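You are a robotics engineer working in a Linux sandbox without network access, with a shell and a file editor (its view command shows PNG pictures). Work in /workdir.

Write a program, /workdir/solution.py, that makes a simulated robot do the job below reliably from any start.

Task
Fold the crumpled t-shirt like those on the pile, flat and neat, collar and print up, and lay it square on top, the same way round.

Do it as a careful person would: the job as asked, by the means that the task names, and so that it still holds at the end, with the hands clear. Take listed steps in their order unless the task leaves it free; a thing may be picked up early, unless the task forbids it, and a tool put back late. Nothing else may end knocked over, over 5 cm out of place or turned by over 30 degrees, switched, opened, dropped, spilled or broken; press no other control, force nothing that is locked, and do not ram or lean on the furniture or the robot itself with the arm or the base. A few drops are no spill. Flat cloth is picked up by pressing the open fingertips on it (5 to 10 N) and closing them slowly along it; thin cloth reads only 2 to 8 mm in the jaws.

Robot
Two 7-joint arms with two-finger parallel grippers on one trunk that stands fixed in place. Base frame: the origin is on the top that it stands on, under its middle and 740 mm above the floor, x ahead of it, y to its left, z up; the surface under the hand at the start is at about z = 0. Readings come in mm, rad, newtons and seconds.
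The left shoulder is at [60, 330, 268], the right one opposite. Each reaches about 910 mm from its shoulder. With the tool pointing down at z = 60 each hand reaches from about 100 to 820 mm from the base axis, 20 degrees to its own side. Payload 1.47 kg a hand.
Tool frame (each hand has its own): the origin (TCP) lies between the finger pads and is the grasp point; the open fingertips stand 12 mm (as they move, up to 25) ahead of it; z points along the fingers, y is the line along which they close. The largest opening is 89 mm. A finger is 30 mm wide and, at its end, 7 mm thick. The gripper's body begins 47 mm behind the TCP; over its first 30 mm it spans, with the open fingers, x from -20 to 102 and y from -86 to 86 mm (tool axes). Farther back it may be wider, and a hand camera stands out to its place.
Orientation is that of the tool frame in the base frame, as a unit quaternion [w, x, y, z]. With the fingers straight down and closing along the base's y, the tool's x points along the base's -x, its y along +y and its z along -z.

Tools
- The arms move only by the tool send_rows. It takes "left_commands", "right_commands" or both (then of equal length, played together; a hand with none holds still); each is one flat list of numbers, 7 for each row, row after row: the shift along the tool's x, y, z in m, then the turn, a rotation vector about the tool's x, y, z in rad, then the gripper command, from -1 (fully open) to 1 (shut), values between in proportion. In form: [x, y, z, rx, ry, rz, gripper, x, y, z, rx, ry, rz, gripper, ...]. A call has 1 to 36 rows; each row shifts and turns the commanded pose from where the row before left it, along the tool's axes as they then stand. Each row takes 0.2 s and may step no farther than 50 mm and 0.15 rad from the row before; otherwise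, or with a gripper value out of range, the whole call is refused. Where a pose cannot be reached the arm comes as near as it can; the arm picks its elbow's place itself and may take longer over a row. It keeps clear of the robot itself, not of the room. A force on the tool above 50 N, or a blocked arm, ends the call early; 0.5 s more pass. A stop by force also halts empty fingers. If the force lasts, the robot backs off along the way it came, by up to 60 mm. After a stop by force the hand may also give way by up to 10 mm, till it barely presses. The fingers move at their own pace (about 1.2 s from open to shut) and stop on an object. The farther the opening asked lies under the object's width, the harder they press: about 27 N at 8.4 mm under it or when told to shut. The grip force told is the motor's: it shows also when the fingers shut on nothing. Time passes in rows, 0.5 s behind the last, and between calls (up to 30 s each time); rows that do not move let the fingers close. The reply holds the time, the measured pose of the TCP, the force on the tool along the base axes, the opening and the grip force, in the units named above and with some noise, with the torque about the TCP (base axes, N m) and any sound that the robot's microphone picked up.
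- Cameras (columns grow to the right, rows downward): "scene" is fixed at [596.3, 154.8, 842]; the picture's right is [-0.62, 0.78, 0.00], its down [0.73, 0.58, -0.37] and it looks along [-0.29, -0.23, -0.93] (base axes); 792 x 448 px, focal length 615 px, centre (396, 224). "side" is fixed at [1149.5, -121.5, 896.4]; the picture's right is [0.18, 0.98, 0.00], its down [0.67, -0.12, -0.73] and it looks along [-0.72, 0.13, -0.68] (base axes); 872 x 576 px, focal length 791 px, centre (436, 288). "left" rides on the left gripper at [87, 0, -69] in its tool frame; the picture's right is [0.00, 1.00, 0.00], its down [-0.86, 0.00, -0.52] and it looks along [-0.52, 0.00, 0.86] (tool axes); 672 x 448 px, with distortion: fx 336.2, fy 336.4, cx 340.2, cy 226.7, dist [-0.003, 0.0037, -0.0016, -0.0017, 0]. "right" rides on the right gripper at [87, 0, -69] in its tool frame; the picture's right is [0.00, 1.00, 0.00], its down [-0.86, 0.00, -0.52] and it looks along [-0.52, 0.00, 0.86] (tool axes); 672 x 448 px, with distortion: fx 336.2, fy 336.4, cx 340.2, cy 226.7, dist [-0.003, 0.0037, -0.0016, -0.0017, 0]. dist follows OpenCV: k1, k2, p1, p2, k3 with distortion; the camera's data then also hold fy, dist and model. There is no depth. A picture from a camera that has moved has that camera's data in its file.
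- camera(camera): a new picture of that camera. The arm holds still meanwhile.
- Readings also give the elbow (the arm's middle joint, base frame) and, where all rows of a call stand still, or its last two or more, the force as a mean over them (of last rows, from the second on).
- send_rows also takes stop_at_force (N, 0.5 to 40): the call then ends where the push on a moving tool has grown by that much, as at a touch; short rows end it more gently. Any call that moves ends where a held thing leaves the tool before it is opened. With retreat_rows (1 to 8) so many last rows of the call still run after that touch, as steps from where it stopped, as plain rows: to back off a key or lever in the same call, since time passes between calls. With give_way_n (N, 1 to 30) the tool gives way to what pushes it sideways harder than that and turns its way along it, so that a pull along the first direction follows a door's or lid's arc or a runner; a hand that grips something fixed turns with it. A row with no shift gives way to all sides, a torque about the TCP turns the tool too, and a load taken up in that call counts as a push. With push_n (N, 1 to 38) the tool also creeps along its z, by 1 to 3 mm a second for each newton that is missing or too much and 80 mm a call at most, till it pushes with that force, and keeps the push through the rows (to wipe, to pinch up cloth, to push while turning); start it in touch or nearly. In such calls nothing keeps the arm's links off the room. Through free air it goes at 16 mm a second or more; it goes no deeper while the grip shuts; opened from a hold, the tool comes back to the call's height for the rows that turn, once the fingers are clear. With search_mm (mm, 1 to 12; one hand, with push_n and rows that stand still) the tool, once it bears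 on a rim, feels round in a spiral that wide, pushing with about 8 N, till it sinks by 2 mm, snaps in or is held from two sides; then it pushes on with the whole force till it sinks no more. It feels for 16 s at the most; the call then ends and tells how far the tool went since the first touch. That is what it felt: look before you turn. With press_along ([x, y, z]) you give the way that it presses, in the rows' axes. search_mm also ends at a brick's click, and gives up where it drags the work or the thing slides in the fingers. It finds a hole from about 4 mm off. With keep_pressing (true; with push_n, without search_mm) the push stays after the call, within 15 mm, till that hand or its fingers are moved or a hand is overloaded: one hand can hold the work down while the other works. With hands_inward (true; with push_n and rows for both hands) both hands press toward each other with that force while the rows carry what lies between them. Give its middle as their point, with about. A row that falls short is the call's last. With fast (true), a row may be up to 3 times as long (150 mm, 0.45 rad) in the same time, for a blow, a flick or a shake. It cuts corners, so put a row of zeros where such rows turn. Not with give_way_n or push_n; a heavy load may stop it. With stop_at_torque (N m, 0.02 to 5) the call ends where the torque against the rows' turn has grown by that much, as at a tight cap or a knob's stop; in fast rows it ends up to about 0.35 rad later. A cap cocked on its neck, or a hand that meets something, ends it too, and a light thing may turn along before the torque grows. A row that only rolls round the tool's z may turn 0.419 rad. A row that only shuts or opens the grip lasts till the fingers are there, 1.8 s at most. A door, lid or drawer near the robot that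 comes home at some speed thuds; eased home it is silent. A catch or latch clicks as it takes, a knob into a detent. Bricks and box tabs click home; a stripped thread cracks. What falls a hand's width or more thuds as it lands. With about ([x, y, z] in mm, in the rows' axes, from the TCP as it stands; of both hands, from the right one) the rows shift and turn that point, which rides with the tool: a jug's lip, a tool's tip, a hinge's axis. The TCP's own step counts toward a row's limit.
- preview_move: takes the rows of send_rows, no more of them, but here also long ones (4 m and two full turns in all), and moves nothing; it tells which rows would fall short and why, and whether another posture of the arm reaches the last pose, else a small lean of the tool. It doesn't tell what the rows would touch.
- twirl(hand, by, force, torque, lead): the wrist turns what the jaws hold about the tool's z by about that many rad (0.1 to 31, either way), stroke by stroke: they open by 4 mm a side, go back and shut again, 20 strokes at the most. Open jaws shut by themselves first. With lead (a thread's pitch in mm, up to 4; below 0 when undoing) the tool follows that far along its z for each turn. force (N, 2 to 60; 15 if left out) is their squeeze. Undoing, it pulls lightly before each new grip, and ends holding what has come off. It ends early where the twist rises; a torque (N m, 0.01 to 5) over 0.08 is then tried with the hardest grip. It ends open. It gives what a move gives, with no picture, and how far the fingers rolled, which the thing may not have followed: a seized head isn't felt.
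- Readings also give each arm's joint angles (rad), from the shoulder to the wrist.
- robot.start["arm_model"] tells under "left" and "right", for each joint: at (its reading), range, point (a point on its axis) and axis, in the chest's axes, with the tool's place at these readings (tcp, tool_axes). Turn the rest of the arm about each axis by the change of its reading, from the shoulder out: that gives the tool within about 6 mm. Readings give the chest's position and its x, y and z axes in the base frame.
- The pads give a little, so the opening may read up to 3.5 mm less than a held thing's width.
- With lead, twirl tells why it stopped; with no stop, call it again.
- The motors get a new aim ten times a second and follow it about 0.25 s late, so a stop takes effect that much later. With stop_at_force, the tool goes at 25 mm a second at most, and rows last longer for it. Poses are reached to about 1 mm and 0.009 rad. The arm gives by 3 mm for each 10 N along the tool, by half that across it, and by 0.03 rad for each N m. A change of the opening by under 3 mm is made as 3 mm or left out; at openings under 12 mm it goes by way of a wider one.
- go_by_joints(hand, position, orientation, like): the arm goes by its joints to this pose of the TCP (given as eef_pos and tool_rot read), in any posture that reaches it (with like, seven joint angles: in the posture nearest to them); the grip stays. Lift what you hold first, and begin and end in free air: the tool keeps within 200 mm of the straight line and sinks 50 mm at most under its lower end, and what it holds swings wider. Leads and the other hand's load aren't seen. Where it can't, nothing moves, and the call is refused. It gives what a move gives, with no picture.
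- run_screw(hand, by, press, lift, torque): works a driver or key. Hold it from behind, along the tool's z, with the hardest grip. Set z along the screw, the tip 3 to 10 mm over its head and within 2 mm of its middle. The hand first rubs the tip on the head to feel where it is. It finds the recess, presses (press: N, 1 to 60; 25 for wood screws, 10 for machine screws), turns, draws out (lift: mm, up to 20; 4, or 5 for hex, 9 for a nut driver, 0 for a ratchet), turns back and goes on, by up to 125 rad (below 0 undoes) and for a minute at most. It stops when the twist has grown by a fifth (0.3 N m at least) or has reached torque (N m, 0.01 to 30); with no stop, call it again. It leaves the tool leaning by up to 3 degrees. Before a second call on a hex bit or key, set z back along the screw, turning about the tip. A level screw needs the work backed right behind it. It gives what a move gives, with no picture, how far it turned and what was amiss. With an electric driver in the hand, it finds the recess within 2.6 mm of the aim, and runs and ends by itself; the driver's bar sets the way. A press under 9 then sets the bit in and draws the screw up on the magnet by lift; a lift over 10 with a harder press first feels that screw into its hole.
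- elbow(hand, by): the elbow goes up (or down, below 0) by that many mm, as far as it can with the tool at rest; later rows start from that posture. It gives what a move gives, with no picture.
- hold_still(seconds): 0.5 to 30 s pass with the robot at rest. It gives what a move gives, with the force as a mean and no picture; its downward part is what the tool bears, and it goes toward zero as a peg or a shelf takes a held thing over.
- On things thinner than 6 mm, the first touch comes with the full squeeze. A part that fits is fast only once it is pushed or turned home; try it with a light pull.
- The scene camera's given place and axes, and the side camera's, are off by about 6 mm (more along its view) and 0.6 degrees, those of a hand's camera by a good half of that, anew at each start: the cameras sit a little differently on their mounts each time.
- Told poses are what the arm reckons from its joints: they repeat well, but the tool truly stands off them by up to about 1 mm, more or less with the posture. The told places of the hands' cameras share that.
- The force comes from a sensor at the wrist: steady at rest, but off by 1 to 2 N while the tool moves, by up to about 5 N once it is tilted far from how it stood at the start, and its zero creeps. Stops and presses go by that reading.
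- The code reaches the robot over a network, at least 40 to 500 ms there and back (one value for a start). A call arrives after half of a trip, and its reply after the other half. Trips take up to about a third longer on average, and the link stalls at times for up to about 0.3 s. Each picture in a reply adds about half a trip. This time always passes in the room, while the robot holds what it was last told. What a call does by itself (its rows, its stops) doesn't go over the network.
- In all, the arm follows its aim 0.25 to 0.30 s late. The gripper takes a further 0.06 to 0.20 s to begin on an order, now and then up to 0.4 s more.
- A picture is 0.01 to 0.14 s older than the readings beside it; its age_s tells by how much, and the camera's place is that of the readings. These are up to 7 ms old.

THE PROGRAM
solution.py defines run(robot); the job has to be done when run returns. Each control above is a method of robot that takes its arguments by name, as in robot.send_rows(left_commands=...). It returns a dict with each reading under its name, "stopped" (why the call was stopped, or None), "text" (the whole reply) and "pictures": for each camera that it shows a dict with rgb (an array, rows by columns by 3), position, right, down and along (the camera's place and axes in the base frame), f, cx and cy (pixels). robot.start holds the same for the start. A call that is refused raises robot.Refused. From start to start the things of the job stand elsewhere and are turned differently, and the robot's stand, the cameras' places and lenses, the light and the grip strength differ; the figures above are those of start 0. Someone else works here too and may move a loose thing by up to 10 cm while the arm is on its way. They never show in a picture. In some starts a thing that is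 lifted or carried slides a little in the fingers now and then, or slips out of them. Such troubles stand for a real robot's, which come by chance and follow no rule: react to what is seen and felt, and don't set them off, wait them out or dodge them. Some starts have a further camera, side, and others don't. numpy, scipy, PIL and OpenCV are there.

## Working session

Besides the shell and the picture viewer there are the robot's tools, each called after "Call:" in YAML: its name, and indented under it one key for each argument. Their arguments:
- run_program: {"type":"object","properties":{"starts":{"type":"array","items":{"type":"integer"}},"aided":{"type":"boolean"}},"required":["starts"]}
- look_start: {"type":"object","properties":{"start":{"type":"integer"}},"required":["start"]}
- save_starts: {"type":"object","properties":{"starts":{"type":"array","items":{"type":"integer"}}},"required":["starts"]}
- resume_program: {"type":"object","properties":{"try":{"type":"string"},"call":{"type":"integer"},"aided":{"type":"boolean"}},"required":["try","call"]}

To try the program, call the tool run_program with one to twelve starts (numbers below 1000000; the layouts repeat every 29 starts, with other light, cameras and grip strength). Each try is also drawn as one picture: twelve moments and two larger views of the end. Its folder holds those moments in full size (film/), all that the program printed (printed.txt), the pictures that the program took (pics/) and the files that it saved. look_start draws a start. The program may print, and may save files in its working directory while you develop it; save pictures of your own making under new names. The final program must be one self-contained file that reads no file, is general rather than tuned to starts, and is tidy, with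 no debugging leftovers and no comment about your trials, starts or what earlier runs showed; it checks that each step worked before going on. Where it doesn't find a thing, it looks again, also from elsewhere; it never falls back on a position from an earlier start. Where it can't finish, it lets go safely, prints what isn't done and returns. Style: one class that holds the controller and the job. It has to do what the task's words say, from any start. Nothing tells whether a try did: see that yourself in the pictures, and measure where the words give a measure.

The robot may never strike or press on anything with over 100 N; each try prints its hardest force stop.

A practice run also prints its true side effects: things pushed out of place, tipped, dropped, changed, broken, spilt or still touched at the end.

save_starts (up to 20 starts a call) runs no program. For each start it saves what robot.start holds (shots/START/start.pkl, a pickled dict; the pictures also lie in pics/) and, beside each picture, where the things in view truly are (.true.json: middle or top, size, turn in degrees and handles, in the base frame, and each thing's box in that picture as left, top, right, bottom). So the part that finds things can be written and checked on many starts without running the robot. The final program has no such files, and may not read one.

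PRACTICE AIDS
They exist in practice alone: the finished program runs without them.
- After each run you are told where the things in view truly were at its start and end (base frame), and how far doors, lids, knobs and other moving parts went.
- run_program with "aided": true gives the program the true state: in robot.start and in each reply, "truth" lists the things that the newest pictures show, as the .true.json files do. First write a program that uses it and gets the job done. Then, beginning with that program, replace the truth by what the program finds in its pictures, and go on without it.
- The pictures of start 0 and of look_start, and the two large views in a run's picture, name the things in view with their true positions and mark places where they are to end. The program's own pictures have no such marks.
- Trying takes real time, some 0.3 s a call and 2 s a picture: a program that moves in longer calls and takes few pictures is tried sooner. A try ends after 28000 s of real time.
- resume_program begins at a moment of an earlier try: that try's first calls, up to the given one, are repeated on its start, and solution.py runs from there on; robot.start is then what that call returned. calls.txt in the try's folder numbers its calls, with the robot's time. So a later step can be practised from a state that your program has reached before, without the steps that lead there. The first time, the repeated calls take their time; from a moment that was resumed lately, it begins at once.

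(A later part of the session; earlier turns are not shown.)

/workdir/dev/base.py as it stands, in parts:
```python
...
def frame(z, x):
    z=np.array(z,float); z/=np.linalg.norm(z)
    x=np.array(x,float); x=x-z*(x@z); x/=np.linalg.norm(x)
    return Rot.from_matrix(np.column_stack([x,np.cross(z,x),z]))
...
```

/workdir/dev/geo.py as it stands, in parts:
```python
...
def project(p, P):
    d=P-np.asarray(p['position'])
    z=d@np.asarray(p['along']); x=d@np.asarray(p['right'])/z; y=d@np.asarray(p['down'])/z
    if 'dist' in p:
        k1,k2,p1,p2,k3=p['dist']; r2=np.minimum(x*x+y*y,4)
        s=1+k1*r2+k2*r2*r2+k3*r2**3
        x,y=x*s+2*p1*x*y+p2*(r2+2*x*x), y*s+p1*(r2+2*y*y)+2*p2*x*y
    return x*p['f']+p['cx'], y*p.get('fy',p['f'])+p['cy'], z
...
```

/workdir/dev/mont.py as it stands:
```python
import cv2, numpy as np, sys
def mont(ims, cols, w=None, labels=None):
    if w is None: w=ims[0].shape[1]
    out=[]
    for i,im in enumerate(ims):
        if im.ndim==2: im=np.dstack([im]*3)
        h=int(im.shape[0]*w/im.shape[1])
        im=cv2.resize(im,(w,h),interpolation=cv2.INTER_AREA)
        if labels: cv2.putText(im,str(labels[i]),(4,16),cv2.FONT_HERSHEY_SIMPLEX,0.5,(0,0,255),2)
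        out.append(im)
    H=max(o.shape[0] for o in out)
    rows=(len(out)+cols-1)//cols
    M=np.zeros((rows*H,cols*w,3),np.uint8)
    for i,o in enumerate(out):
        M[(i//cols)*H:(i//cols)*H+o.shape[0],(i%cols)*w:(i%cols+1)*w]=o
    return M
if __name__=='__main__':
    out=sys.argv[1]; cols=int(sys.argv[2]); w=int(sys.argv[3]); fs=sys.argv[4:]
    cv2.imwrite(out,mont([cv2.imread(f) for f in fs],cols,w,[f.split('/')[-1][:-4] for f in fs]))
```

View /workdir/runs/004_start0/film.png

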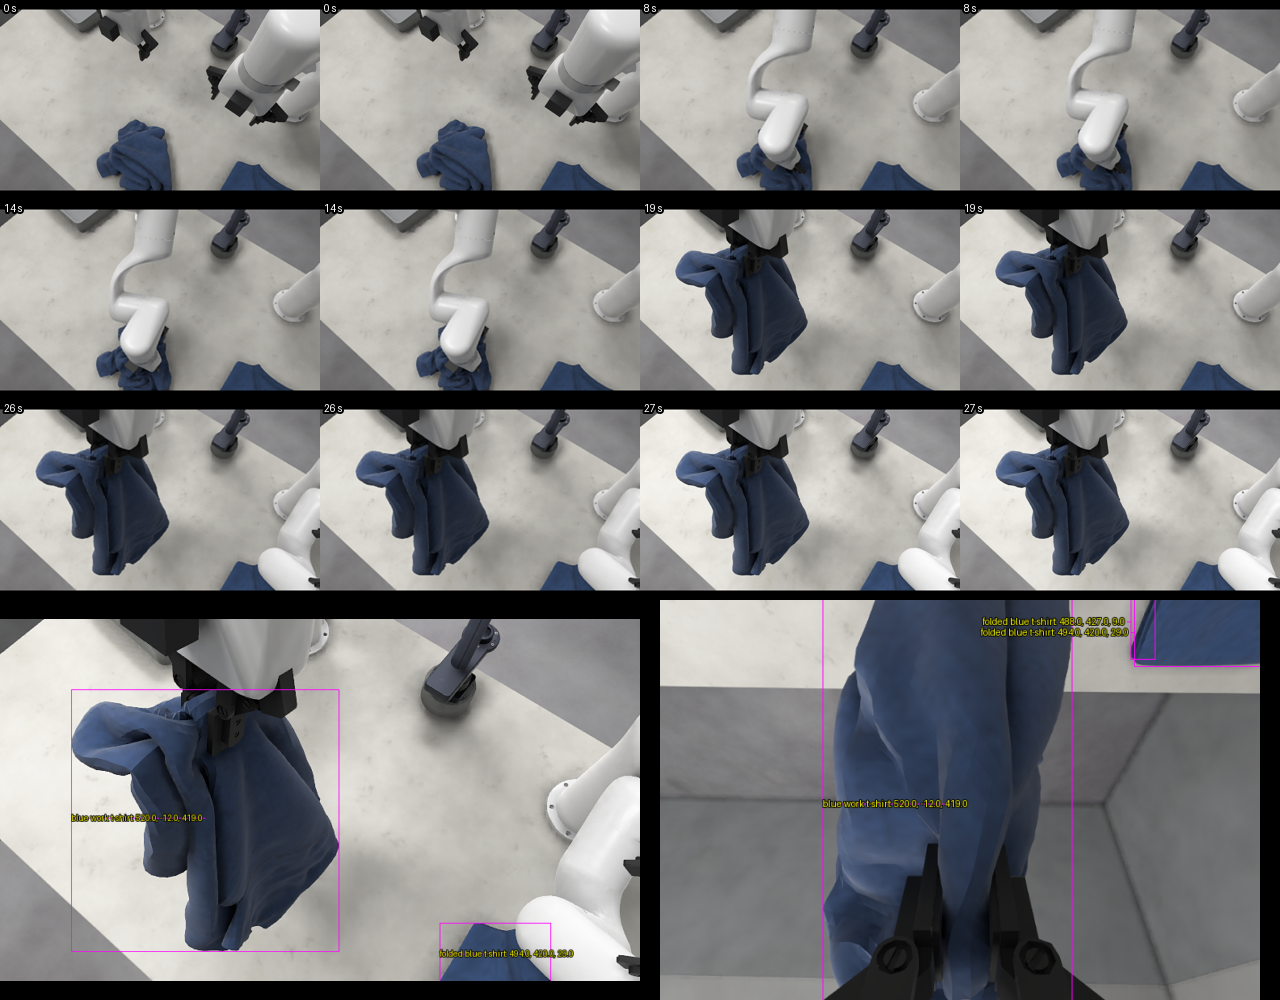

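```bash
cd /workdir; cat > dev/kin.py <<'EOF'
class Arm:
    def __init__(s, start, hand):
        m=start['arm_model'][hand]; s.hand=hand
        A=np.array(start['chest axes'],float).T; c=np.array(start['chest position'],float)
        s.at=np.array(m['at']); s.lo,s.hi=np.array(m['range']).T
        s.point=np.array(m['point'])@A.T+c; s.axis=np.array(m['axis'])@A.T
        s.axis/=np.linalg.norm(s.axis,axis=1)[:,None]
        s.tcp=A@np.array(m['tcp'])+c; s.axes=A@np.array(m['tool_axes']).T
        s.K=np.array([[[0,-a[2],a[1]],[a[2],0,-a[0]],[-a[1],a[0],0]] for a in s.axis]); s.K2=s.K@s.K
        s.shoulder=s.point[0]
    def fk(s,q):
        d=np.asarray(q)-s.at
        T=np.eye(3)+np.sin(d)[:,None,None]*s.K+(1-np.cos(d))[:,None,None]*s.K2
        R=np.eye(3); t=np.zeros(3); P=np.empty((7,3)); W=np.empty((7,3))
        for i in range(7):
            P[i]=R@s.point[i]+t; W[i]=R@s.axis[i]
            R=R@T[i]; t=P[i]-R@s.point[i]
        return R@s.tcp+t, R@s.axes, P, W
    def ik(s,p,R,q,iters=40,margin=0.08):
        M=R.as_matrix(); q=np.array(q,float)
        for _ in range(iters):
            x,X,P,W=s.fk(q)
            e=np.r_[(p-x)/300,cv2.Rodrigues(M@X.T)[0].ravel()]
            if np.abs(e).max()<2e-3: return q,0.0
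            J=np.vstack([np.cross(W,x-P).T/300,W.T])
            for k in range(2):
                dq=J.T@np.linalg.solve(J@J.T+0.003*np.eye(6),e)
                hit=((q>=s.hi-margin)&(dq>0))|((q<=s.lo+margin)&(dq<0))
                if not hit.any(): break
                J[:,hit]=0
            q=np.clip(q+dq*min(1,0.5/np.abs(dq).max()),s.lo+margin,s.hi-margin)
        return q,float(np.linalg.norm(e))
    def seed(s,p):
        az=np.arctan2(p[1]-s.shoulder[1],p[0]-s.shoulder[0])*s.axis[0][2]
        return np.array([az,0,0,1.5,0,1.2,0.0])
EOF
cat > dev/t1.py <<'EOF'
exec(open('dev/base.py').read()); exec(open('dev/kin.py').read())
np.set_printoptions(precision=2,suppress=True)
st=pickle.load(open('shots/0/start.pkl','rb'))
L,R=Arm(st,'left'),Arm(st,'right')
print(L.fk([1.581, -1.216, -0.49, 1.852, -0.66, 2.344, -2.759])[0],R.fk([0.953, 0.712, -0.361, 1.62, 0.305, 0.864, -2.669])[0])
for A in (L,R):
    x,X,P,W=A.fk(np.zeros(7)); print(x,X,P,W,sep='\n')
def tool(az,pitch,roll=0):
    return Rot.from_euler('z',az,degrees=True)*Rot.from_euler('y',-pitch,degrees=True)*frame([0,0,-1],[1,0,0])*Rot.from_euler('z',roll,degrees=True)
for pitch in (0,30,60,90,110,130):
    out=[]
    for r in (200,300,400,500,600,700,800):
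        zs=[z for z in range(0,1200,25) if R.ik(np.array([60+r,-330,z]),tool(0,pitch),R.seed([500,-330,0]))[1]==0]
        out.append((r,min(zs,default=None),max(zs,default=None)))
    print(pitch,out)
EOF
python3 dev/t1.py
cat > dev/t2.py <<'EOF'
import sys; sys.path.insert(0,'dev')
from mont import *; from geo import *
# far edge per layout from the hand cameras; pile pose from the blue blob
out={}
for s in range(29):
    st=pickle.load(open(f'shots/{s}/start.pkl','rb'))
    th={}
    for c in ['scene','side','left','right']:
        for t in json.load(open(f'shots/{s}/pics/000_{c}.true.json'))['things']: th[t['name']]=t
    heap=np.array(th['blue work t-shirt']['centre'][:2])
    ang=0 if s in (0,13,17,23,25,26) else (90 if s==18 else 45)
    n=np.array([np.cos(np.radians(-ang)),np.sin(np.radians(-ang))]); u=np.array([-n[1],n[0]])
    prof=0
    vs=np.arange(250,900,2.); us=np.arange(-300,900,5.)
    for c in ['left','right','scene','side']:
        p=st['pictures'][c]
        P=vs[:,None,None]*n+us[None,:,None]*u; P=np.dstack([P,np.zeros(P.shape[:2])])
        a,b,z=project(p,P); h,w=p['rgb'].shape[:2]; ok=(z>0)&(a>0)&(b>0)&(a<w-1)&(b<h-1)
        g=cv2.remap(p['rgb'].mean(2).astype(np.float32),a.astype(np.float32),b.astype(np.float32),1)
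        d=np.clip(g[:-4]-g[4:],0,30)*(ok[:-4]&ok[4:]); prof=prof+d.sum(1)
    e=vs[2:-2][np.argmax(prof)]
    pl=th.get('folded blue t-shirt')
    if pl is None: pl=dict(centre={9:(800,350),16:(760,330),27:(740,380),28:(640,300)}[s],yaw=45)
    pc=np.array(pl['centre'][:2])
    print(s,ang,'edge',e,'heap',(heap@u).round(),(e-heap@n).round(),'pile u',(pc@u).round(),'from edge',(e-pc@n).round(),'yaw',pl['yaw']-(90-ang),'dL',np.linalg.norm(pc-[60,330]).round(),'dR',np.linalg.norm(pc-[60,-330]).round())
    out[s]=dict(ang=ang,edge=float(e),pile=pc.tolist(),yaw=pl['yaw'],heap=heap.tolist())
json.dump(out,open('dev/layouts.json','w'))
EOF
python3 dev/t2.py
```

```text
[297.48 399.97 449.31] [540.29  41.46  45.49]
[ -41.06  329.88 1150.49]
[[-1.  0.  0.]
 [-0. -1. -0.]
 [ 0. -0.  1.]]
[[  59.87  329.92  268.  ]
 [  59.87  329.92  268.  ]
 [  59.85  329.98  561.04]
 [ 112.33  329.97  561.05]
 [  34.8   329.91  903.62]
 [  34.8   329.91  903.62]
 [ -41.12  329.85 1000.69]]
[[ 0.  0. -1.]
 [-0.  1.  0.]
 [ 0.  0. -1.]
 [-0.  1.  0.]
 [ 0. -0. -1.]
 [-0.  1. -0.]
 [-0.  0. -1.]]
[ -40.79 -330.2  1150.35]
[[-1.  0. -0.]
 [-0. -1.  0.]
 [-0.  0.  1.]]
[[  60.13 -330.08  268.  ]
 [  60.13 -330.08  268.  ]
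 [  60.2  -330.1   561.05]
 [ 112.67 -330.06  561.05]
 [  35.21 -330.09  903.55]
 [  35.21 -330.09  903.55]
 [ -40.75 -330.12 1000.55]]
[[ 0.  0.  1.]
 [-0.  1.  0.]
 [ 0. -0.  1.]
 [-0.  1. -0.]
 [-0.  0.  1.]
 [-0.  1. -0.]
 [-0.  0.  1.]]
0 [(200, 0, 650), (300, 0, 625), (400, 0, 575), (500, 0, 500), (600, 0, 400), (700, 0, 200), (800, None, None)]
30 [(200, 250, 725), (300, 0, 725), (400, 0, 700), (500, 0, 650), (600, 0, 575), (700, 0, 475), (800, 0, 300)]
60 [(200, 275, 850), (300, 0, 850), (400, 50, 825), (500, 0, 800), (600, 0, 750), (700, 0, 675), (800, 0, 550)]
90 [(200, 0, 975), (300, 0, 975), (400, 0, 975), (500, 0, 925), (600, 0, 875), (700, 0, 800), (800, 25, 675)]
110 [(200, 50, 1050), (300, 75, 1050), (400, 75, 1025), (500, 25, 1000), (600, 0, 925), (700, 25, 825), (800, 175, 675)]
130 [(200, 575, 1125), (300, 175, 1100), (400, 150, 1075), (500, 150, 1025), (600, 125, 925), (700, 175, 800), (800, None, None)]
0 0 edge 744.0 heap 38.0 194.0 pile u 420.0 from edge 250.0 yaw 2.0 dL 443.0 dR 867.0
1 45 edge 350.0 heap 187.0 220.0 pile u 631.0 from edge 298.0 yaw -10.0 dL 430.0 dR 852.0
2 45 edge 602.0 heap 373.0 186.0 pile u 748.0 from edge 336.0 yaw 11.0 dL 657.0 dR 939.0
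3 45 edge 552.0 heap 356.0 214.0 pile u 742.0 from edge 305.0 yaw -17.0 dL 639.0 dR 933.0
4 45 edge 494.0 heap 263.0 167.0 pile u 678.0 from edge 324.0 yaw 4.0 dL 541.0 dR 875.0
5 45 edge 546.0 heap 337.0 205.0 pile u 601.0 from edge 294.0 yaw -3.0 dL 549.0 dR 792.0
6 45 edge 450.0 heap 397.0 280.0 pile u 676.0 from edge 238.0 yaw -6.0 dL 568.0 dR 869.0
7 45 edge 396.0 heap 280.0 239.0 pile u 661.0 from edge 247.0 yaw 1.0 dL 514.0 dR 861.0
8 45 edge 550.0 heap 263.0 228.0 pile u 651.0 from edge 300.0 yaw -14.0 dL 579.0 dR 842.0
9 45 edge 546.0 heap 432.0 296.0 pile u 813.0 from edge 228.0 yaw 0 dL 740.0 dR 1005.0
10 45 edge 450.0 heap 243.0 217.0 pile u 634.0 from edge 266.0 yaw 16.0 dL 518.0 dR 830.0
11 45 edge 448.0 heap 459.0 214.0 pile u 791.0 from edge 285.0 yaw 5.0 dL 624.0 dR 988.0
12 45 edge 398.0 heap 375.0 247.0 pile u 744.0 from edge 350.0 yaw 13.0 dL 526.0 dR 962.0
13 0 edge 710.0 heap 84.0 225.0 pile u 477.0 from edge 296.0 yaw -14.0 dL 383.0 dR 881.0
14 45 edge 598.0 heap 259.0 186.0 pile u 698.0 from edge 351.0 yaw -3.0 dL 608.0 dR 889.0
15 45 edge 500.0 heap 333.0 212.0 pile u 734.0 from edge 281.0 yaw -5.0 dL 615.0 dR 927.0
16 45 edge 500.0 heap 404.0 175.0 pile u 771.0 from edge 196.0 yaw 0 dL 700.0 dR 962.0
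17 0 edge 746.0 heap 35.0 192.0 pile u 332.0 from edge 254.0 yaw 4.0 dL 432.0 dR 790.0
18 90 edge 446.0 heap 178.0 282.0 pile u 636.0 from edge 239.0 yaw 7.0 dL 787.0 dR 589.0
19 45 edge 446.0 heap 165.0 232.0 pile u 520.0 from edge 325.0 yaw 0.0 dL 396.0 dR 727.0
20 45 edge 394.0 heap 170.0 214.0 pile u 488.0 from edge 294.0 yaw 3.0 dL 360.0 dR 701.0
21 45 edge 598.0 heap 223.0 174.0 pile u 569.0 from edge 307.0 yaw 9.0 dL 564.0 dR 760.0
22 45 edge 448.0 heap 363.0 202.0 pile u 728.0 from edge 254.0 yaw 7.0 dL 594.0 dR 922.0
23 0 edge 752.0 heap -49.0 217.0 pile u 420.0 from edge 273.0 yaw -13.0 dL 429.0 dR 859.0
24 45 edge 596.0 heap 296.0 199.0 pile u 598.0 from edge 309.0 yaw 0.0 dL 577.0 dR 789.0
25 0 edge 758.0 heap -119.0 212.0 pile u 323.0 from edge 265.0 yaw -9.0 dL 433.0 dR 784.0
26 0 edge 746.0 heap -45.0 196.0 pile u 357.0 from edge 345.0 yaw -8.0 dL 342.0 dR 767.0
27 45 edge 548.0 heap 453.0 223.0 pile u 792.0 from edge 293.0 yaw 0 dL 682.0 dR 983.0
28 45 edge 596.0 heap 296.0 271.0 pile u 665.0 from edge 356.0 yaw 0 dL 581.0 dR 856.0
```

Call:
run_program:
  starts: [0,29,17,23]
  aided: true

```text
start 0: the program ran to its end; ended at 88 s after 46 calls; force stops 0; side effects: none; picture: runs/005_start0/film.png
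truly, at the start (base frame, mm): blue work t-shirt middle [550.0, 38.0, 37.0], its own corners (two of the hem, then the upper outer ends) [[642.0, 92.0, 2.0], [561.0, 6.0, 2.0], [657.0, -63.0, 1.0], [590.0, 100.0, 1.0]], the middle of its top edge [458.0, -79.0, 2.0], 14% lying open; folded blue t-shirt middle [494.0, 420.0, 29.0], turned 92.0 degrees
truly, at the end (base frame, mm): blue work t-shirt middle [661.0, -94.0, 0.0], its own corners (two of the hem, then the upper outer ends) [[752.0, -392.0, -28.0], [635.0, -213.0, 1.0], [769.0, 72.0, -204.0], [569.0, -163.0, 1.0]], the middle of its top edge [606.0, 117.0, 20.0], 29% lying open; laundry basket middle [130.0, -600.0, 35.0], turned 174.0 degrees
 [438.2, -19.7, 960.0] w=3.2 F=[0.9, -0.5, -1.7] | r [437.5, -51.5, 255.6] w=2.9 F=[0.0, 0.0, 0.2]
[33] cam right [[439.0, -51.0, 235.0], [491.0, -110.0, 462.0], [456.0, -35.0, 960.0], [468.0, 51.0, 333.0]] [407.0, -67.0, 661.0] 0.07
[34] move t=73.0 wall=556 stop=None pics=[] | l [501.0, 100.8, 750.8] w=2.9 F=[0.6, -0.6, -0.7] | r [501.6, -350.4, 750.2] w=2.9 F=[-0.2, 0.4, -0.5]
[35] cam side [[503.0, -345.0, 731.0], [554.0, -281.0, 478.0], [508.0, 81.0, 739.0], [494.0, -248.0, 258.0]] [488.0, 75.0, 442.0] 0.15
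[36] move t=76.0 wall=582 stop=None pics=[] | l [500.7, 142.3, 750.5] w=2.9 F=[0.8, -0.5, -0.7] | r [500.6, -364.2, 748.9] w=2.9 F=[-0.3, 0.2, -0.3]
    ! right hand out of reach, approached as far as the arm can: row 1 (row 1: the arm is stretched; short by 28.0 mm and 0.0 rad)
[37] cam side [[503.0, -358.0, 729.0], [553.0, -259.0, 483.0], [508.0, 122.0, 738.0], [495.0, -224.0, 264.0]] [490.0, 104.0, 443.0] 0.16
[38] cam left [[503.0, -358.0, 729.0], [552.0, -259.0, 483.0], [508.0, 122.0, 738.0], [496.0, -223.0, 264.0]] [491.0, 104.0, 443.0] 0.16
[39] cam right [[503.0, -358.0, 729.0], [552.0, -259.0, 483.0], [508.0, 122.0, 738.0], [495.0, -224.0, 264.0]] [491.0, 104.0, 443.0] 0.16
[40] cam scene [[503.0, -358.0, 729.0], [552.0, -259.0, 483.0], [508.0, 122.0, 738.0], [495.0, -223.0, 264.0]] [491.0, 104.0, 443.0] 0.16
[41] move t=79.4 wall=616 stop=None pics=[] | l [610.0, 141.4, 675.5] w=2.9 F=[0.3, -0.4, -0.2] | r [572.6, -360.1, 697.5] w=2.9 F=[-0.3, 0.0, -0.5]
    ! right hand out of reach, approached as far as the arm can: row 3 (row 3: the arm is stretched; short by 44.0 mm and 0.105 rad)
[42] still t=81.6 wall=646 stop=None pics=[] | l [609.8, 141.7, 675.0] w=88.8 F=[0.6, -0.6, -0.1] | r [572.4, -359.9, 697.5] w=88.8 F=[-0.2, 0.0, 0.3]
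[43] move t=86.2 wall=660 stop=None pics=[] | l [272.0, 142.4, 309.3] w=88.8 F=[0.2, -0.4, -0.4] | r [247.1, -354.6, 284.8] w=88.8 F=[-0.2, 0.3, 0.1]
    ! left hand out of reach, approached as far as the arm can: row 12 (row 12: the arm would meet the robot's body; short by 33.0 mm and 0.0 rad)
[44] cam right [[752.0, -392.0, -28.0], [635.0, -213.0, 1.0], [769.0, 72.0, -204.0], [569.0, -163.0, 1.0]] [606.0, 117.0, 20.0] 0.29
[45] cam left [[752.0, -392.0, -28.0], [635.0, -213.0, 1.0], [769.0, 72.0, -204.0], [569.0, -163.0, 1.0]] [606.0, 117.0, 20.0] 0.29
[46] cam side [[752.0, -392.0, -28.0], [635.0, -213.0, 1.0], [769.0, 72.0, -204.0], [569.0, -163.0, 1.0]] [606.0, 117.0, 20.0] 0.29
Sun Dec 27 09:00:12 2026

start 29: the program ran to its end; ended at 72 s after 46 calls; force stops 0; side effects: none; picture: runs/005_start29/film.png
truly, at the start (base frame, mm): blue work t-shirt middle [550.0, 38.0, 37.0], its own corners (two of the hem, then the upper outer ends) [[642.0, 92.0, 2.0], [561.0, 6.0, 2.0], [657.0, -63.0, 1.0], [590.0, 100.0, 1.0]], the middle of its top edge [458.0, -79.0, 2.0], 14% lying open
truly, at the end (base frame, mm): blue work t-shirt middle [650.0, -123.0, 22.0], its own corners (two of the hem, then the upper outer ends) [[585.0, -369.0, 2.0], [638.0, 21.0, 1.0], [783.0, 118.0, -62.0], [699.0, -388.0, 21.0]], the middle of its top edge [608.0, -103.0, 50.0], 22% lying open; laundry basket middle [130.0, -600.0, 35.0], turned 174.0 degrees
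cs=[] | l [440.5, -21.5, 961.1] w=3.3 F=[0.4, -0.5, -1.4] | r [444.8, -16.8, 341.7] w=3.3 F=[-0.3, 0.0, 0.0]
[33] cam right [[538.0, -45.0, 250.0], [400.0, -78.0, 469.0], [447.0, -27.0, 945.0], [454.0, -10.0, 343.0]] [400.0, -78.0, 684.0] 0.07
[34] move t=60.8 wall=494 stop=None pics=[] | l [500.7, 99.2, 749.6] w=3.3 F=[0.2, -0.7, -0.6] | r [501.2, -350.8, 749.0] w=3.3 F=[-0.2, 0.3, -0.6]
[35] cam side [[501.0, -329.0, 230.0], [528.0, 117.0, 253.0], [500.0, 100.0, 732.0], [506.0, -339.0, 750.0]] [451.0, -93.0, 600.0] 0.14
[36] move t=63.2 wall=518 stop=None pics=[] | l [500.5, 141.0, 749.9] w=3.3 F=[0.2, -0.9, -0.4] | r [500.7, -366.0, 748.3] w=3.3 F=[-0.4, 0.6, -0.5]
    ! right hand out of reach, approached as far as the arm can: row 1 (row 1: the arm is stretched; short by 26.0 mm and 0.0 rad)
[37] cam side [[511.0, -312.0, 230.0], [556.0, 135.0, 253.0], [500.0, 142.0, 732.0], [506.0, -354.0, 749.0]] [459.0, -79.0, 638.0] 0.16
[38] cam left [[510.0, -311.0, 230.0], [554.0, 136.0, 253.0], [500.0, 142.0, 732.0], [506.0, -354.0, 749.0]] [458.0, -79.0, 638.0] 0.16
[39] cam right [[510.0, -311.0, 230.0], [557.0, 138.0, 253.0], [500.0, 142.0, 732.0], [506.0, -355.0, 749.0]] [458.0, -79.0, 639.0] 0.16
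[40] cam scene [[511.0, -311.0, 230.0], [557.0, 137.0, 253.0], [500.0, 142.0, 732.0], [506.0, -354.0, 749.0]] [458.0, -79.0, 638.0] 0.16
[41] move t=65.0 wall=546 stop=None pics=[] | l [609.9, 141.0, 676.2] w=3.3 F=[-0.2, -0.7, 0.4] | r [573.1, -361.1, 697.3] w=3.3 F=[-0.2, 0.2, -0.5]
    ! right hand out of reach, approached as far as the arm can: row 3 (row 3: the arm is stretched; short by 44.0 mm and 0.105 rad)
[42] still t=67.0 wall=573 stop=None pics=[] | l [610.2, 141.0, 674.7] w=88.9 F=[0.2, -0.1, -0.1] | r [573.1, -361.3, 697.4] w=88.9 F=[-0.5, -0.1, 0.1]
[43] move t=71.3 wall=589 stop=None pics=[] | l [277.6, 140.0, 307.0] w=88.9 F=[0.5, -0.1, 0.1] | r [247.5, -358.1, 284.9] w=88.9 F=[-0.3, 0.1, 0.2]
    ! left hand out of reach, approached as far as the arm can: row 12 (row 12: the arm would meet the robot's body; short by 36.0 mm and 0.0 rad)
[44] cam right [[585.0, -369.0, 2.0], [638.0, 21.0, 1.0], [783.0, 118.0, -62.0], [699.0, -388.0, 21.0]] [608.0, -103.0, 50.0] 0.22
[45] cam left [[585.0, -369.0, 2.0], [638.0, 21.0, 1.0], [783.0, 118.0, -62.0], [699.0, -388.0, 21.0]] [608.0, -103.0, 50.0] 0.22
[46] cam side [[585.0, -369.0, 2.0], [638.0, 21.0, 1.0], [783.0, 118.0, -62.0], [699.0, -388.0, 21.0]] [608.0, -103.0, 50.0] 0.22
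Sun Dec 27 08:59:03 2026

start 17: the program ran to its end; ended at 74 s after 46 calls; force stops 0; side effects: wj basket was pushed out of place; picture: runs/005_start17/film.png
truly, at the start (base frame, mm): blue work t-shirt middle [554.0, 35.0, 37.0], its own corners (two of the hem, then the upper outer ends) [[628.0, 112.0, 2.0], [573.0, 6.0, 2.0], [684.0, -33.0, 1.0], [575.0, 106.0, 1.0]], the middle of its top edge [497.0, -103.0, 2.0], 14% lying open; folded blue t-shirt middle [497.0, 332.0, 29.0], turned 97.0 degrees; folded blue t-shirt middle [492.0, 332.0, 9.0], turned 94.0 degrees
truly, at the end (base frame, mm): blue work t-shirt middle [554.0, -491.0, 27.0], its own corners (two of the hem, then the upper outer ends) [[764.0, -490.0, -13.0], [575.0, -402.0, 1.0], [515.0, -363.0, 3.0], [601.0, -473.0, 9.0]], the middle of its top edge [695.0, -447.0, 2.0], 21% lying open; laundry basket middle [246.0, -538.0, 35.0], turned 168.0 degrees; folded blue t-shirt middle [497.0, 332.0, 29.0], turned 97.0 degrees; folded blue t-shirt middle [492.0, 332.0, 9.0], turned 94.0 degrees
9.9, -20.4, 960.5] w=0.0 F=[-5.4, -1.7, 0.9] | r [582.6, -236.8, 31.9] w=4.0 F=[-5.2, -1.5, 31.7]
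[33] cam right [[632.0, -244.0, 7.0], [606.0, -51.0, 2.0], [459.0, -95.0, 1.0], [481.0, -442.0, 1.0]] [604.0, -142.0, 26.0] 0.29
[34] move t=59.7 wall=425 stop=None pics=[] | l [500.2, 99.4, 749.1] w=0.0 F=[-3.1, -0.3, 0.7] | r [466.6, -365.4, 724.0] w=4.0 F=[0.2, -0.2, -1.5]
[35] cam side [[502.0, -327.0, 700.0], [552.0, -343.0, 248.0], [489.0, -287.0, 243.0], [491.0, -352.0, 527.0]] [499.0, -303.0, 620.0] 0.08
[36] move t=65.5 wall=472 stop=None pics=[] | l [500.5, 224.9, 749.5] w=0.0 F=[-3.0, -0.3, 0.7] | r [476.3, -444.3, 731.6] w=4.0 F=[0.1, 0.2, -1.5]
    ! right hand out of reach, approached as far as the arm can: row 3 (row 3: the arm is stretched; short by 38.0 mm and 0.0 rad)
[37] cam side [[512.0, -406.0, 708.0], [563.0, -426.0, 256.0], [506.0, -362.0, 252.0], [502.0, -429.0, 535.0]] [511.0, -382.0, 629.0] 0.08
[38] cam left [[512.0, -406.0, 708.0], [562.0, -426.0, 256.0], [506.0, -362.0, 252.0], [502.0, -429.0, 535.0]] [511.0, -382.0, 629.0] 0.08
[39] cam right [[512.0, -406.0, 708.0], [562.0, -426.0, 256.0], [506.0, -362.0, 252.0], [502.0, -429.0, 535.0]] [511.0, -382.0, 629.0] 0.09
[40] cam scene [[512.0, -406.0, 708.0], [562.0, -427.0, 256.0], [506.0, -361.0, 252.0], [502.0, -429.0, 535.0]] [511.0, -382.0, 629.0] 0.08
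[41] move t=67.2 wall=496 stop=None pics=[] | l [532.0, 224.1, 728.1] w=0.0 F=[-2.7, -0.1, 0.7] | r [501.7, -441.7, 715.6] w=4.0 F=[0.1, 0.3, -1.7]
    ! right hand out of reach, approached as far as the arm can: row 1 (row 1: the arm is stretched; short by 10.0 mm and 0.017 rad)
[42] still t=69.3 wall=524 stop=None pics=[] | l [532.3, 224.9, 728.4] w=88.8 F=[-2.9, -0.1, 0.6] | r [501.4, -441.5, 715.9] w=88.8 F=[0.1, -0.1, 0.1]
[43] move t=74.0 wall=531 stop=None pics=[] | l [225.5, 222.4, 258.9] w=88.8 F=[-3.0, -0.4, 0.8] | r [219.1, -433.3, 249.0] w=88.8 F=[0.3, -0.1, -0.2]
    ! left hand out of reach, approached as far as the arm can: row 13 (row 13: the arm would meet the robot's body; short by 11.0 mm and 0.0 rad)
[44] cam right [[764.0, -490.0, -13.0], [575.0, -402.0, 1.0], [515.0, -363.0, 3.0], [601.0, -473.0, 9.0]] [695.0, -447.0, 2.0] 0.21
[45] cam left [[764.0, -490.0, -13.0], [575.0, -402.0, 1.0], [515.0, -363.0, 3.0], [601.0, -473.0, 9.0]] [695.0, -447.0, 2.0] 0.21
[46] cam side [[764.0, -490.0, -13.0], [575.0, -402.0, 1.0], [515.0, -363.0, 3.0], [601.0, -473.0, 9.0]] [695.0, -447.0, 2.0] 0.21
Sun Dec 27 08:58:05 2026

start 23: the program ran to its end; ended at 99 s after 60 calls; force stops 0; side effects: none; picture: runs/005_start23/film.png
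truly, at the start (base frame, mm): blue work t-shirt middle [535.0, -49.0, 37.0], its own corners (two of the hem, then the upper outer ends) [[628.0, 4.0, 2.0], [546.0, -82.0, 2.0], [642.0, -150.0, 1.0], [575.0, 13.0, 1.0]], the middle of its top edge [443.0, -166.0, 2.0], 14% lying open; folded blue t-shirt middle [482.0, 412.0, 29.0], turned 79.0 degrees; folded blue t-shirt middle [479.0, 420.0, 9.0], turned 77.0 degrees
truly, at the end (base frame, mm): blue work t-shirt middle [569.0, -57.0, 20.0], its own corners (two of the hem, then the upper outer ends) [[570.0, -386.0, 2.0], [592.0, 6.0, 2.0], [468.0, -210.0, 10.0], [671.0, -35.0, 1.0]], the middle of its top edge [675.0, -24.0, 19.0], 26% lying open; laundry basket middle [130.0, -600.0, 35.0], turned 174.0 degrees; folded blue t-shirt middle [482.0, 412.0, 29.0], turned 79.0 degrees
[436.6, 32.1, 255.0] w=4.0 F=[-0.5, -2.3, -1.1] | r [441.2, -22.6, 960.1] w=2.3 F=[0.1, 0.3, -1.6]
[47] cam left [[467.0, -14.0, 970.0], [426.0, -38.0, 587.0], [425.0, 46.0, 234.0], [456.0, 90.0, 451.0]] [454.0, 23.0, 302.0] 0.08
[48] move t=87.0 wall=652 stop=None pics=[] | l [501.1, 97.8, 750.0] w=4.0 F=[-1.0, -3.1, -1.9] | r [499.3, -350.6, 749.5] w=2.3 F=[0.3, 0.2, -1.1]
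[49] cam side [[519.0, -323.0, 742.0], [465.0, -155.0, 430.0], [499.0, 113.0, 726.0], [566.0, -23.0, 415.0]] [497.0, 74.0, 778.0] 0.18
[50] move t=89.7 wall=678 stop=None pics=[] | l [501.0, 141.2, 749.8] w=4.0 F=[-1.2, -3.5, -1.9] | r [497.7, -364.6, 749.6] w=2.3 F=[-0.1, 0.3, -0.9]
    ! right hand out of reach, approached as far as the arm can: row 1 (row 1: the arm is stretched; short by 27.0 mm and 0.0 rad)
[51] cam side [[518.0, -337.0, 742.0], [463.0, -141.0, 445.0], [499.0, 156.0, 726.0], [571.0, -7.0, 424.0]] [497.0, 116.0, 778.0] 0.2
[52] cam left [[518.0, -337.0, 742.0], [460.0, -141.0, 445.0], [499.0, 156.0, 726.0], [571.0, -5.0, 423.0]] [497.0, 116.0, 778.0] 0.2
[53] cam right [[518.0, -337.0, 742.0], [461.0, -141.0, 445.0], [499.0, 156.0, 726.0], [570.0, -5.0, 423.0]] [497.0, 116.0, 778.0] 0.2
[54] cam scene [[518.0, -337.0, 742.0], [461.0, -141.0, 445.0], [499.0, 156.0, 726.0], [570.0, -7.0, 423.0]] [497.0, 116.0, 778.0] 0.2
[55] move t=92.7 wall=716 stop=None pics=[] | l [610.5, 140.6, 673.8] w=4.0 F=[-0.6, -2.5, -1.6] | r [580.6, -360.0, 692.0] w=2.3 F=[-0.5, 0.4, -0.9]
    ! right hand out of reach, approached as far as the arm can: row 3 (row 3: joint 5 at its end (1 is at the shoulder); short by 34.0 mm and 0.07 rad)
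[56] still t=94.8 wall=755 stop=None pics=[] | l [610.6, 140.6, 673.6] w=88.7 F=[-0.9, -2.3, -0.7] | r [580.4, -360.2, 692.1] w=88.7 F=[-0.1, -0.3, -0.4]
[57] move t=98.7 wall=769 stop=None pics=[] | l [260.6, 139.8, 300.4] w=88.7 F=[-1.0, -2.0, -0.5] | r [243.9, -355.6, 285.1] w=88.7 F=[0.2, -0.1, 0.0]
    ! left hand out of reach, approached as far as the arm can: row 12 (row 12: joint 2, 4 at its end (1 is at the shoulder); short by 19.0 mm and 0.0 rad)
[58] cam right [[570.0, -386.0, 2.0], [592.0, 6.0, 2.0], [468.0, -210.0, 10.0], [671.0, -35.0, 1.0]] [675.0, -24.0, 19.0] 0.26
[59] cam left [[570.0, -386.0, 2.0], [592.0, 6.0, 2.0], [468.0, -210.0, 10.0], [671.0, -35.0, 1.0]] [675.0, -24.0, 19.0] 0.26
[60] cam side [[570.0, -386.0, 2.0], [592.0, 6.0, 2.0], [468.0, -210.0, 10.0], [671.0, -35.0, 1.0]] [675.0, -24.0, 19.0] 0.26
Sun Dec 27 09:02:03 2026
```

```bash
cat /workdir/dev/top.txt
```

```text
top - 08:52:40 up 42 min,  0 users,  load average: 0.01, 0.06, 0.01
Tasks: 93 total, 1 running, 92 sleep, 0 d-sleep, 0 stopped, 0 zombie
%Cpu(s):  0.0 us,  0.0 sy,  0.0 ni,100.0 id,  0.0 wa,  0.0 hi,  0.0 si,  0.0 st 
MiB Mem :   3984.7 total,   3589.5 free,    461.3 used,    112.6 buff/cache     
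MiB Swap:      0.0 total,      0.0 free,      0.0 used.   3523.5 avail Mem 

  PID USER      PR  NI    VIRT    RES    SHR S  %CPU  %MEM     TIME+ COMMAND
    1 root      10 -10   70220  16576  10036 S   0.0   0.4   0:08.56 process_a+
    2 root      20   0       0      0      0 S   0.0   0.0   0:00.00 kthreadd
    3 root      20   0       0      0      0 S   0.0   0.0   0:00.00 pool_work+
    4 root       0 -20       0      0      0 I   0.0   0.0   0:00.00 kworker/R+
    5 root       0 -20       0      0      0 I   0.0   0.0   0:00.00 kworker/R+
0.01 0.06 0.01 2/141 1409
```

```bash
cd /workdir/runs; cut -c1-250 005_start29/printed.txt | head -36; ls 005_start29/pics/*.png | wc -l; cd 005_start29/pics; python3 ../../../dev/mont.py ../../../dev/m.png 5 390 $(ls *.png | tail -n +5)
```

```text
variant B Sun Dec 27 08:49:10 2026
[1] move t=1.9 wall=2 stop=None pics=[] | l [350.2, 330.5, 399.7] w=88.9 F=[-0.1, -0.1, 0.5] | r [349.7, -330.0, 400.1] w=88.9 F=[0.0, -0.1, 0.0]
[2] goto t=5.7 wall=5 stop=None pics=[] | l [449.9, 330.1, 599.5] w=88.9 F=[0.3, 0.0, -0.2] | r [349.7, -329.9, 400.0] w=88.9 F=[-0.1, 0.1, 0.1]
[3] goto t=9.4 wall=9 stop=None pics=[] | l [449.8, 329.9, 599.9] w=88.9 F=[0.2, -0.1, 0.0] | r [450.5, -250.1, 599.8] w=88.9 F=[0.9, -0.2, 0.3]
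[4] cam left [[642.0, 92.0, 2.0], [561.0, 6.0, 2.0], [657.0, -63.0, 1.0], [590.0, 100.0, 1.0]] [458.0, -79.0, 2.0] 0.14
[5] cam right [[642.0, 92.0, 2.0], [561.0, 6.0, 2.0], [657.0, -63.0, 1.0], [590.0, 100.0, 1.0]] [458.0, -79.0, 2.0] 0.14
[6] move t=13.6 wall=21 stop=None pics=[] | l [449.8, 329.8, 599.9] w=88.9 F=[0.3, -0.1, 0.0] | r [550.9, 38.9, 62.2] w=58.1 F=[0.1, 0.0, 3.5]
[7] still t=15.8 wall=64 stop=None pics=[] | l [449.8, 329.9, 599.9] w=88.9 F=[0.2, -0.2, 0.0] | r [549.9, 39.6, 61.9] w=7.3 F=[-0.5, 0.6, 3.2]
[8] move t=21.2 wall=124 stop=None pics=[] | l [449.9, 329.9, 599.9] w=88.9 F=[0.2, -0.2, 0.1] | r [441.8, -22.9, 958.4] w=5.9 F=[-0.1, 0.0, -1.2]
[9] move t=24.4 wall=149 stop=None pics=[] | l [249.2, 328.7, 399.8] w=88.9 F=[0.5, -0.5, 0.3] | r [441.4, -22.9, 958.6] w=5.9 F=[-0.3, -0.1, -1.0]
[10] cam left [[563.0, 56.0, 726.0], [579.0, -12.0, 672.0], [431.0, -55.0, 525.0], [524.0, 79.0, 688.0]] [430.0, 49.0, 663.0] 0.09
[11] move t=27.2 wall=170 stop=None pics=[] | l [479.4, 400.8, 301.0] w=88.9 F=[0.0, -0.7, 0.1] | r [441.4, -22.8, 958.5] w=5.9 F=[-0.3, -0.2, -0.8]
[12] cam left [[563.0, 56.0, 725.0], [579.0, -11.0, 672.0], [431.0, -55.0, 525.0], [523.0, 79.0, 688.0]] [430.0, 49.0, 663.0] 0.09
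[13] cam side [[563.0, 56.0, 725.0], [579.0, -11.0, 672.0], [431.0, -55.0, 525.0], [523.0, 79.0, 688.0]] [430.0, 49.0, 663.0] 0.09
target 2 [431. -55. 525.]
[14] move t=30.6 wall=197 stop=None pics=[] | l [353.4, 26.0, 611.7] w=88.9 F=[-0.2, -0.7, -0.1] | r [441.7, -22.8, 958.3] w=6.4 F=[-0.1, 0.0, -1.2]
[15] cam left [[563.0, 56.0, 726.0], [579.0, -12.0, 672.0], [431.0, -55.0, 525.0], [524.0, 79.0, 688.0]] [430.0, 49.0, 663.0] 0.09
[16] move t=33.0 wall=218 stop=None pics=[] | l [437.7, -61.1, 542.0] w=88.9 F=[0.2, -0.1, 0.3] | r [441.4, -22.9, 958.5] w=6.4 F=[-0.3, 0.1, -1.2]
[17] cam left [[564.0, 57.0, 726.0], [581.0, -11.0, 673.0], [438.0, -62.0, 525.0], [524.0, 79.0, 688.0]] [435.0, 47.0, 662.0] 0.09
[18] still t=35.3 wall=238 stop=None pics=[] | l [437.7, -60.9, 542.1] w=3.3 F=[0.3, -0.1, 0.3] | r [441.5, -22.9, 958.5] w=6.4 F=[-0.2, 0.0, -1.1]
[19] cam left [[563.0, 55.0, 725.0], [579.0, -14.0, 673.0], [435.0, -58.0, 525.0], [524.0, 78.0, 688.0]] [435.0, 46.0, 662.0] 0.09
[20] still t=37.5 wall=267 stop=None pics=[] | l [437.8, -61.0, 541.8] w=3.3 F=[0.3, -0.7, 0.1] | r [441.8, -22.4, 959.0] w=88.9 F=[-0.3, -0.4, 0.2]
[21] move t=40.1 wall=285 stop=None pics=[] | l [437.7, -61.1, 541.9] w=3.3 F=[0.2, -0.6, 0.0] | r [299.8, -331.1, 800.4] w=88.9 F=[-0.8, -0.4, 0.5]
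[22] move t=43.4 wall=317 stop=None pics=[] | l [440.8, -21.8, 961.1] w=3.3 F=[0.6, -0.4, -1.4] | r [251.3, -330.4, 500.4] w=88.9 F=[-0.3, -0.1, 0.0]
[23] move t=44.6 wall=329 stop=None pics=[] | l [440.5, -21.5, 961.2] w=3.3 F=[0.7, -0.4, -1.3] | r [249.5, -329.8, 400.0] w=88.9 F=[-0.6, 0.3, -0.5]
[24] cam right [[532.0, -18.0, 249.0], [409.0, -90.0, 469.0], [447.0, -27.0, 945.0], [438.0, -23.0, 344.0]] [410.0, -91.0, 686.0] 0.07
[25] move t=46.6 wall=348 stop=None pics=[] | l [440.5, -21.3, 961.1] w=3.3 F=[0.7, -0.1, -1.5] | r [479.6, -398.6, 298.0] w=88.9 F=[-0.1, 0.6, -0.3]
[26] cam right [[532.0, -17.0, 249.0], [408.0, -91.0, 470.0], [447.0, -27.0, 945.0], [438.0, -23.0, 344.0]] [410.0, -91.0, 686.0] 0.07
[27] cam side [[531.0, -18.0, 249.0], [408.0, -90.0, 469.0], [447.0, -27.0, 945.0], [438.0, -24.0, 344.0]] [410.0, -90.0, 686.0] 0.07
target 3 [438. -24. 344.]
offset [-2.5 -2.7]
[28] move t=49.1 wall=376 stop=None pics=[] | l [440.7, -21.6, 960.8] w=3.3 F=[0.6, -0.3, -1.4] | r [341.6, -104.1, 378.6] w=88.9 F=[-0.7, 0.0, 0.4]
[29] cam right [[531.0, -17.0, 249.0], [408.0, -90.0, 470.0], [446.0, -27.0, 945.0], [438.0, -23.0, 344.0]] [410.0, -91.0, 686.0] 0.07
[30] move t=50.7 wall=391 stop=None pics=[] | l [440.5, -21.4, 961.1] w=3.3 F=[0.4, -0.4, -1.3] | r [445.3, -16.7, 342.0] w=88.9 F=[-0.4, 0.0, 0.1]
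[31] cam right [[540.0, -31.0, 250.0], [406.0, -85.0, 469.0], [447.0, -27.0, 945.0], [453.0, -13.0, 340.0]] [410.0, -86.0, 684.0] 0.08
[32] still t=56.5 wall=449 stop=None pics=[] | l [440.5, -21.5, 961.1] w=3.3 F=[0.4, -0.5, -1.4] | r [444.8, -16.8, 341.7] w=3.3 F=[-0.3, 0.0, 0.0]
26
```

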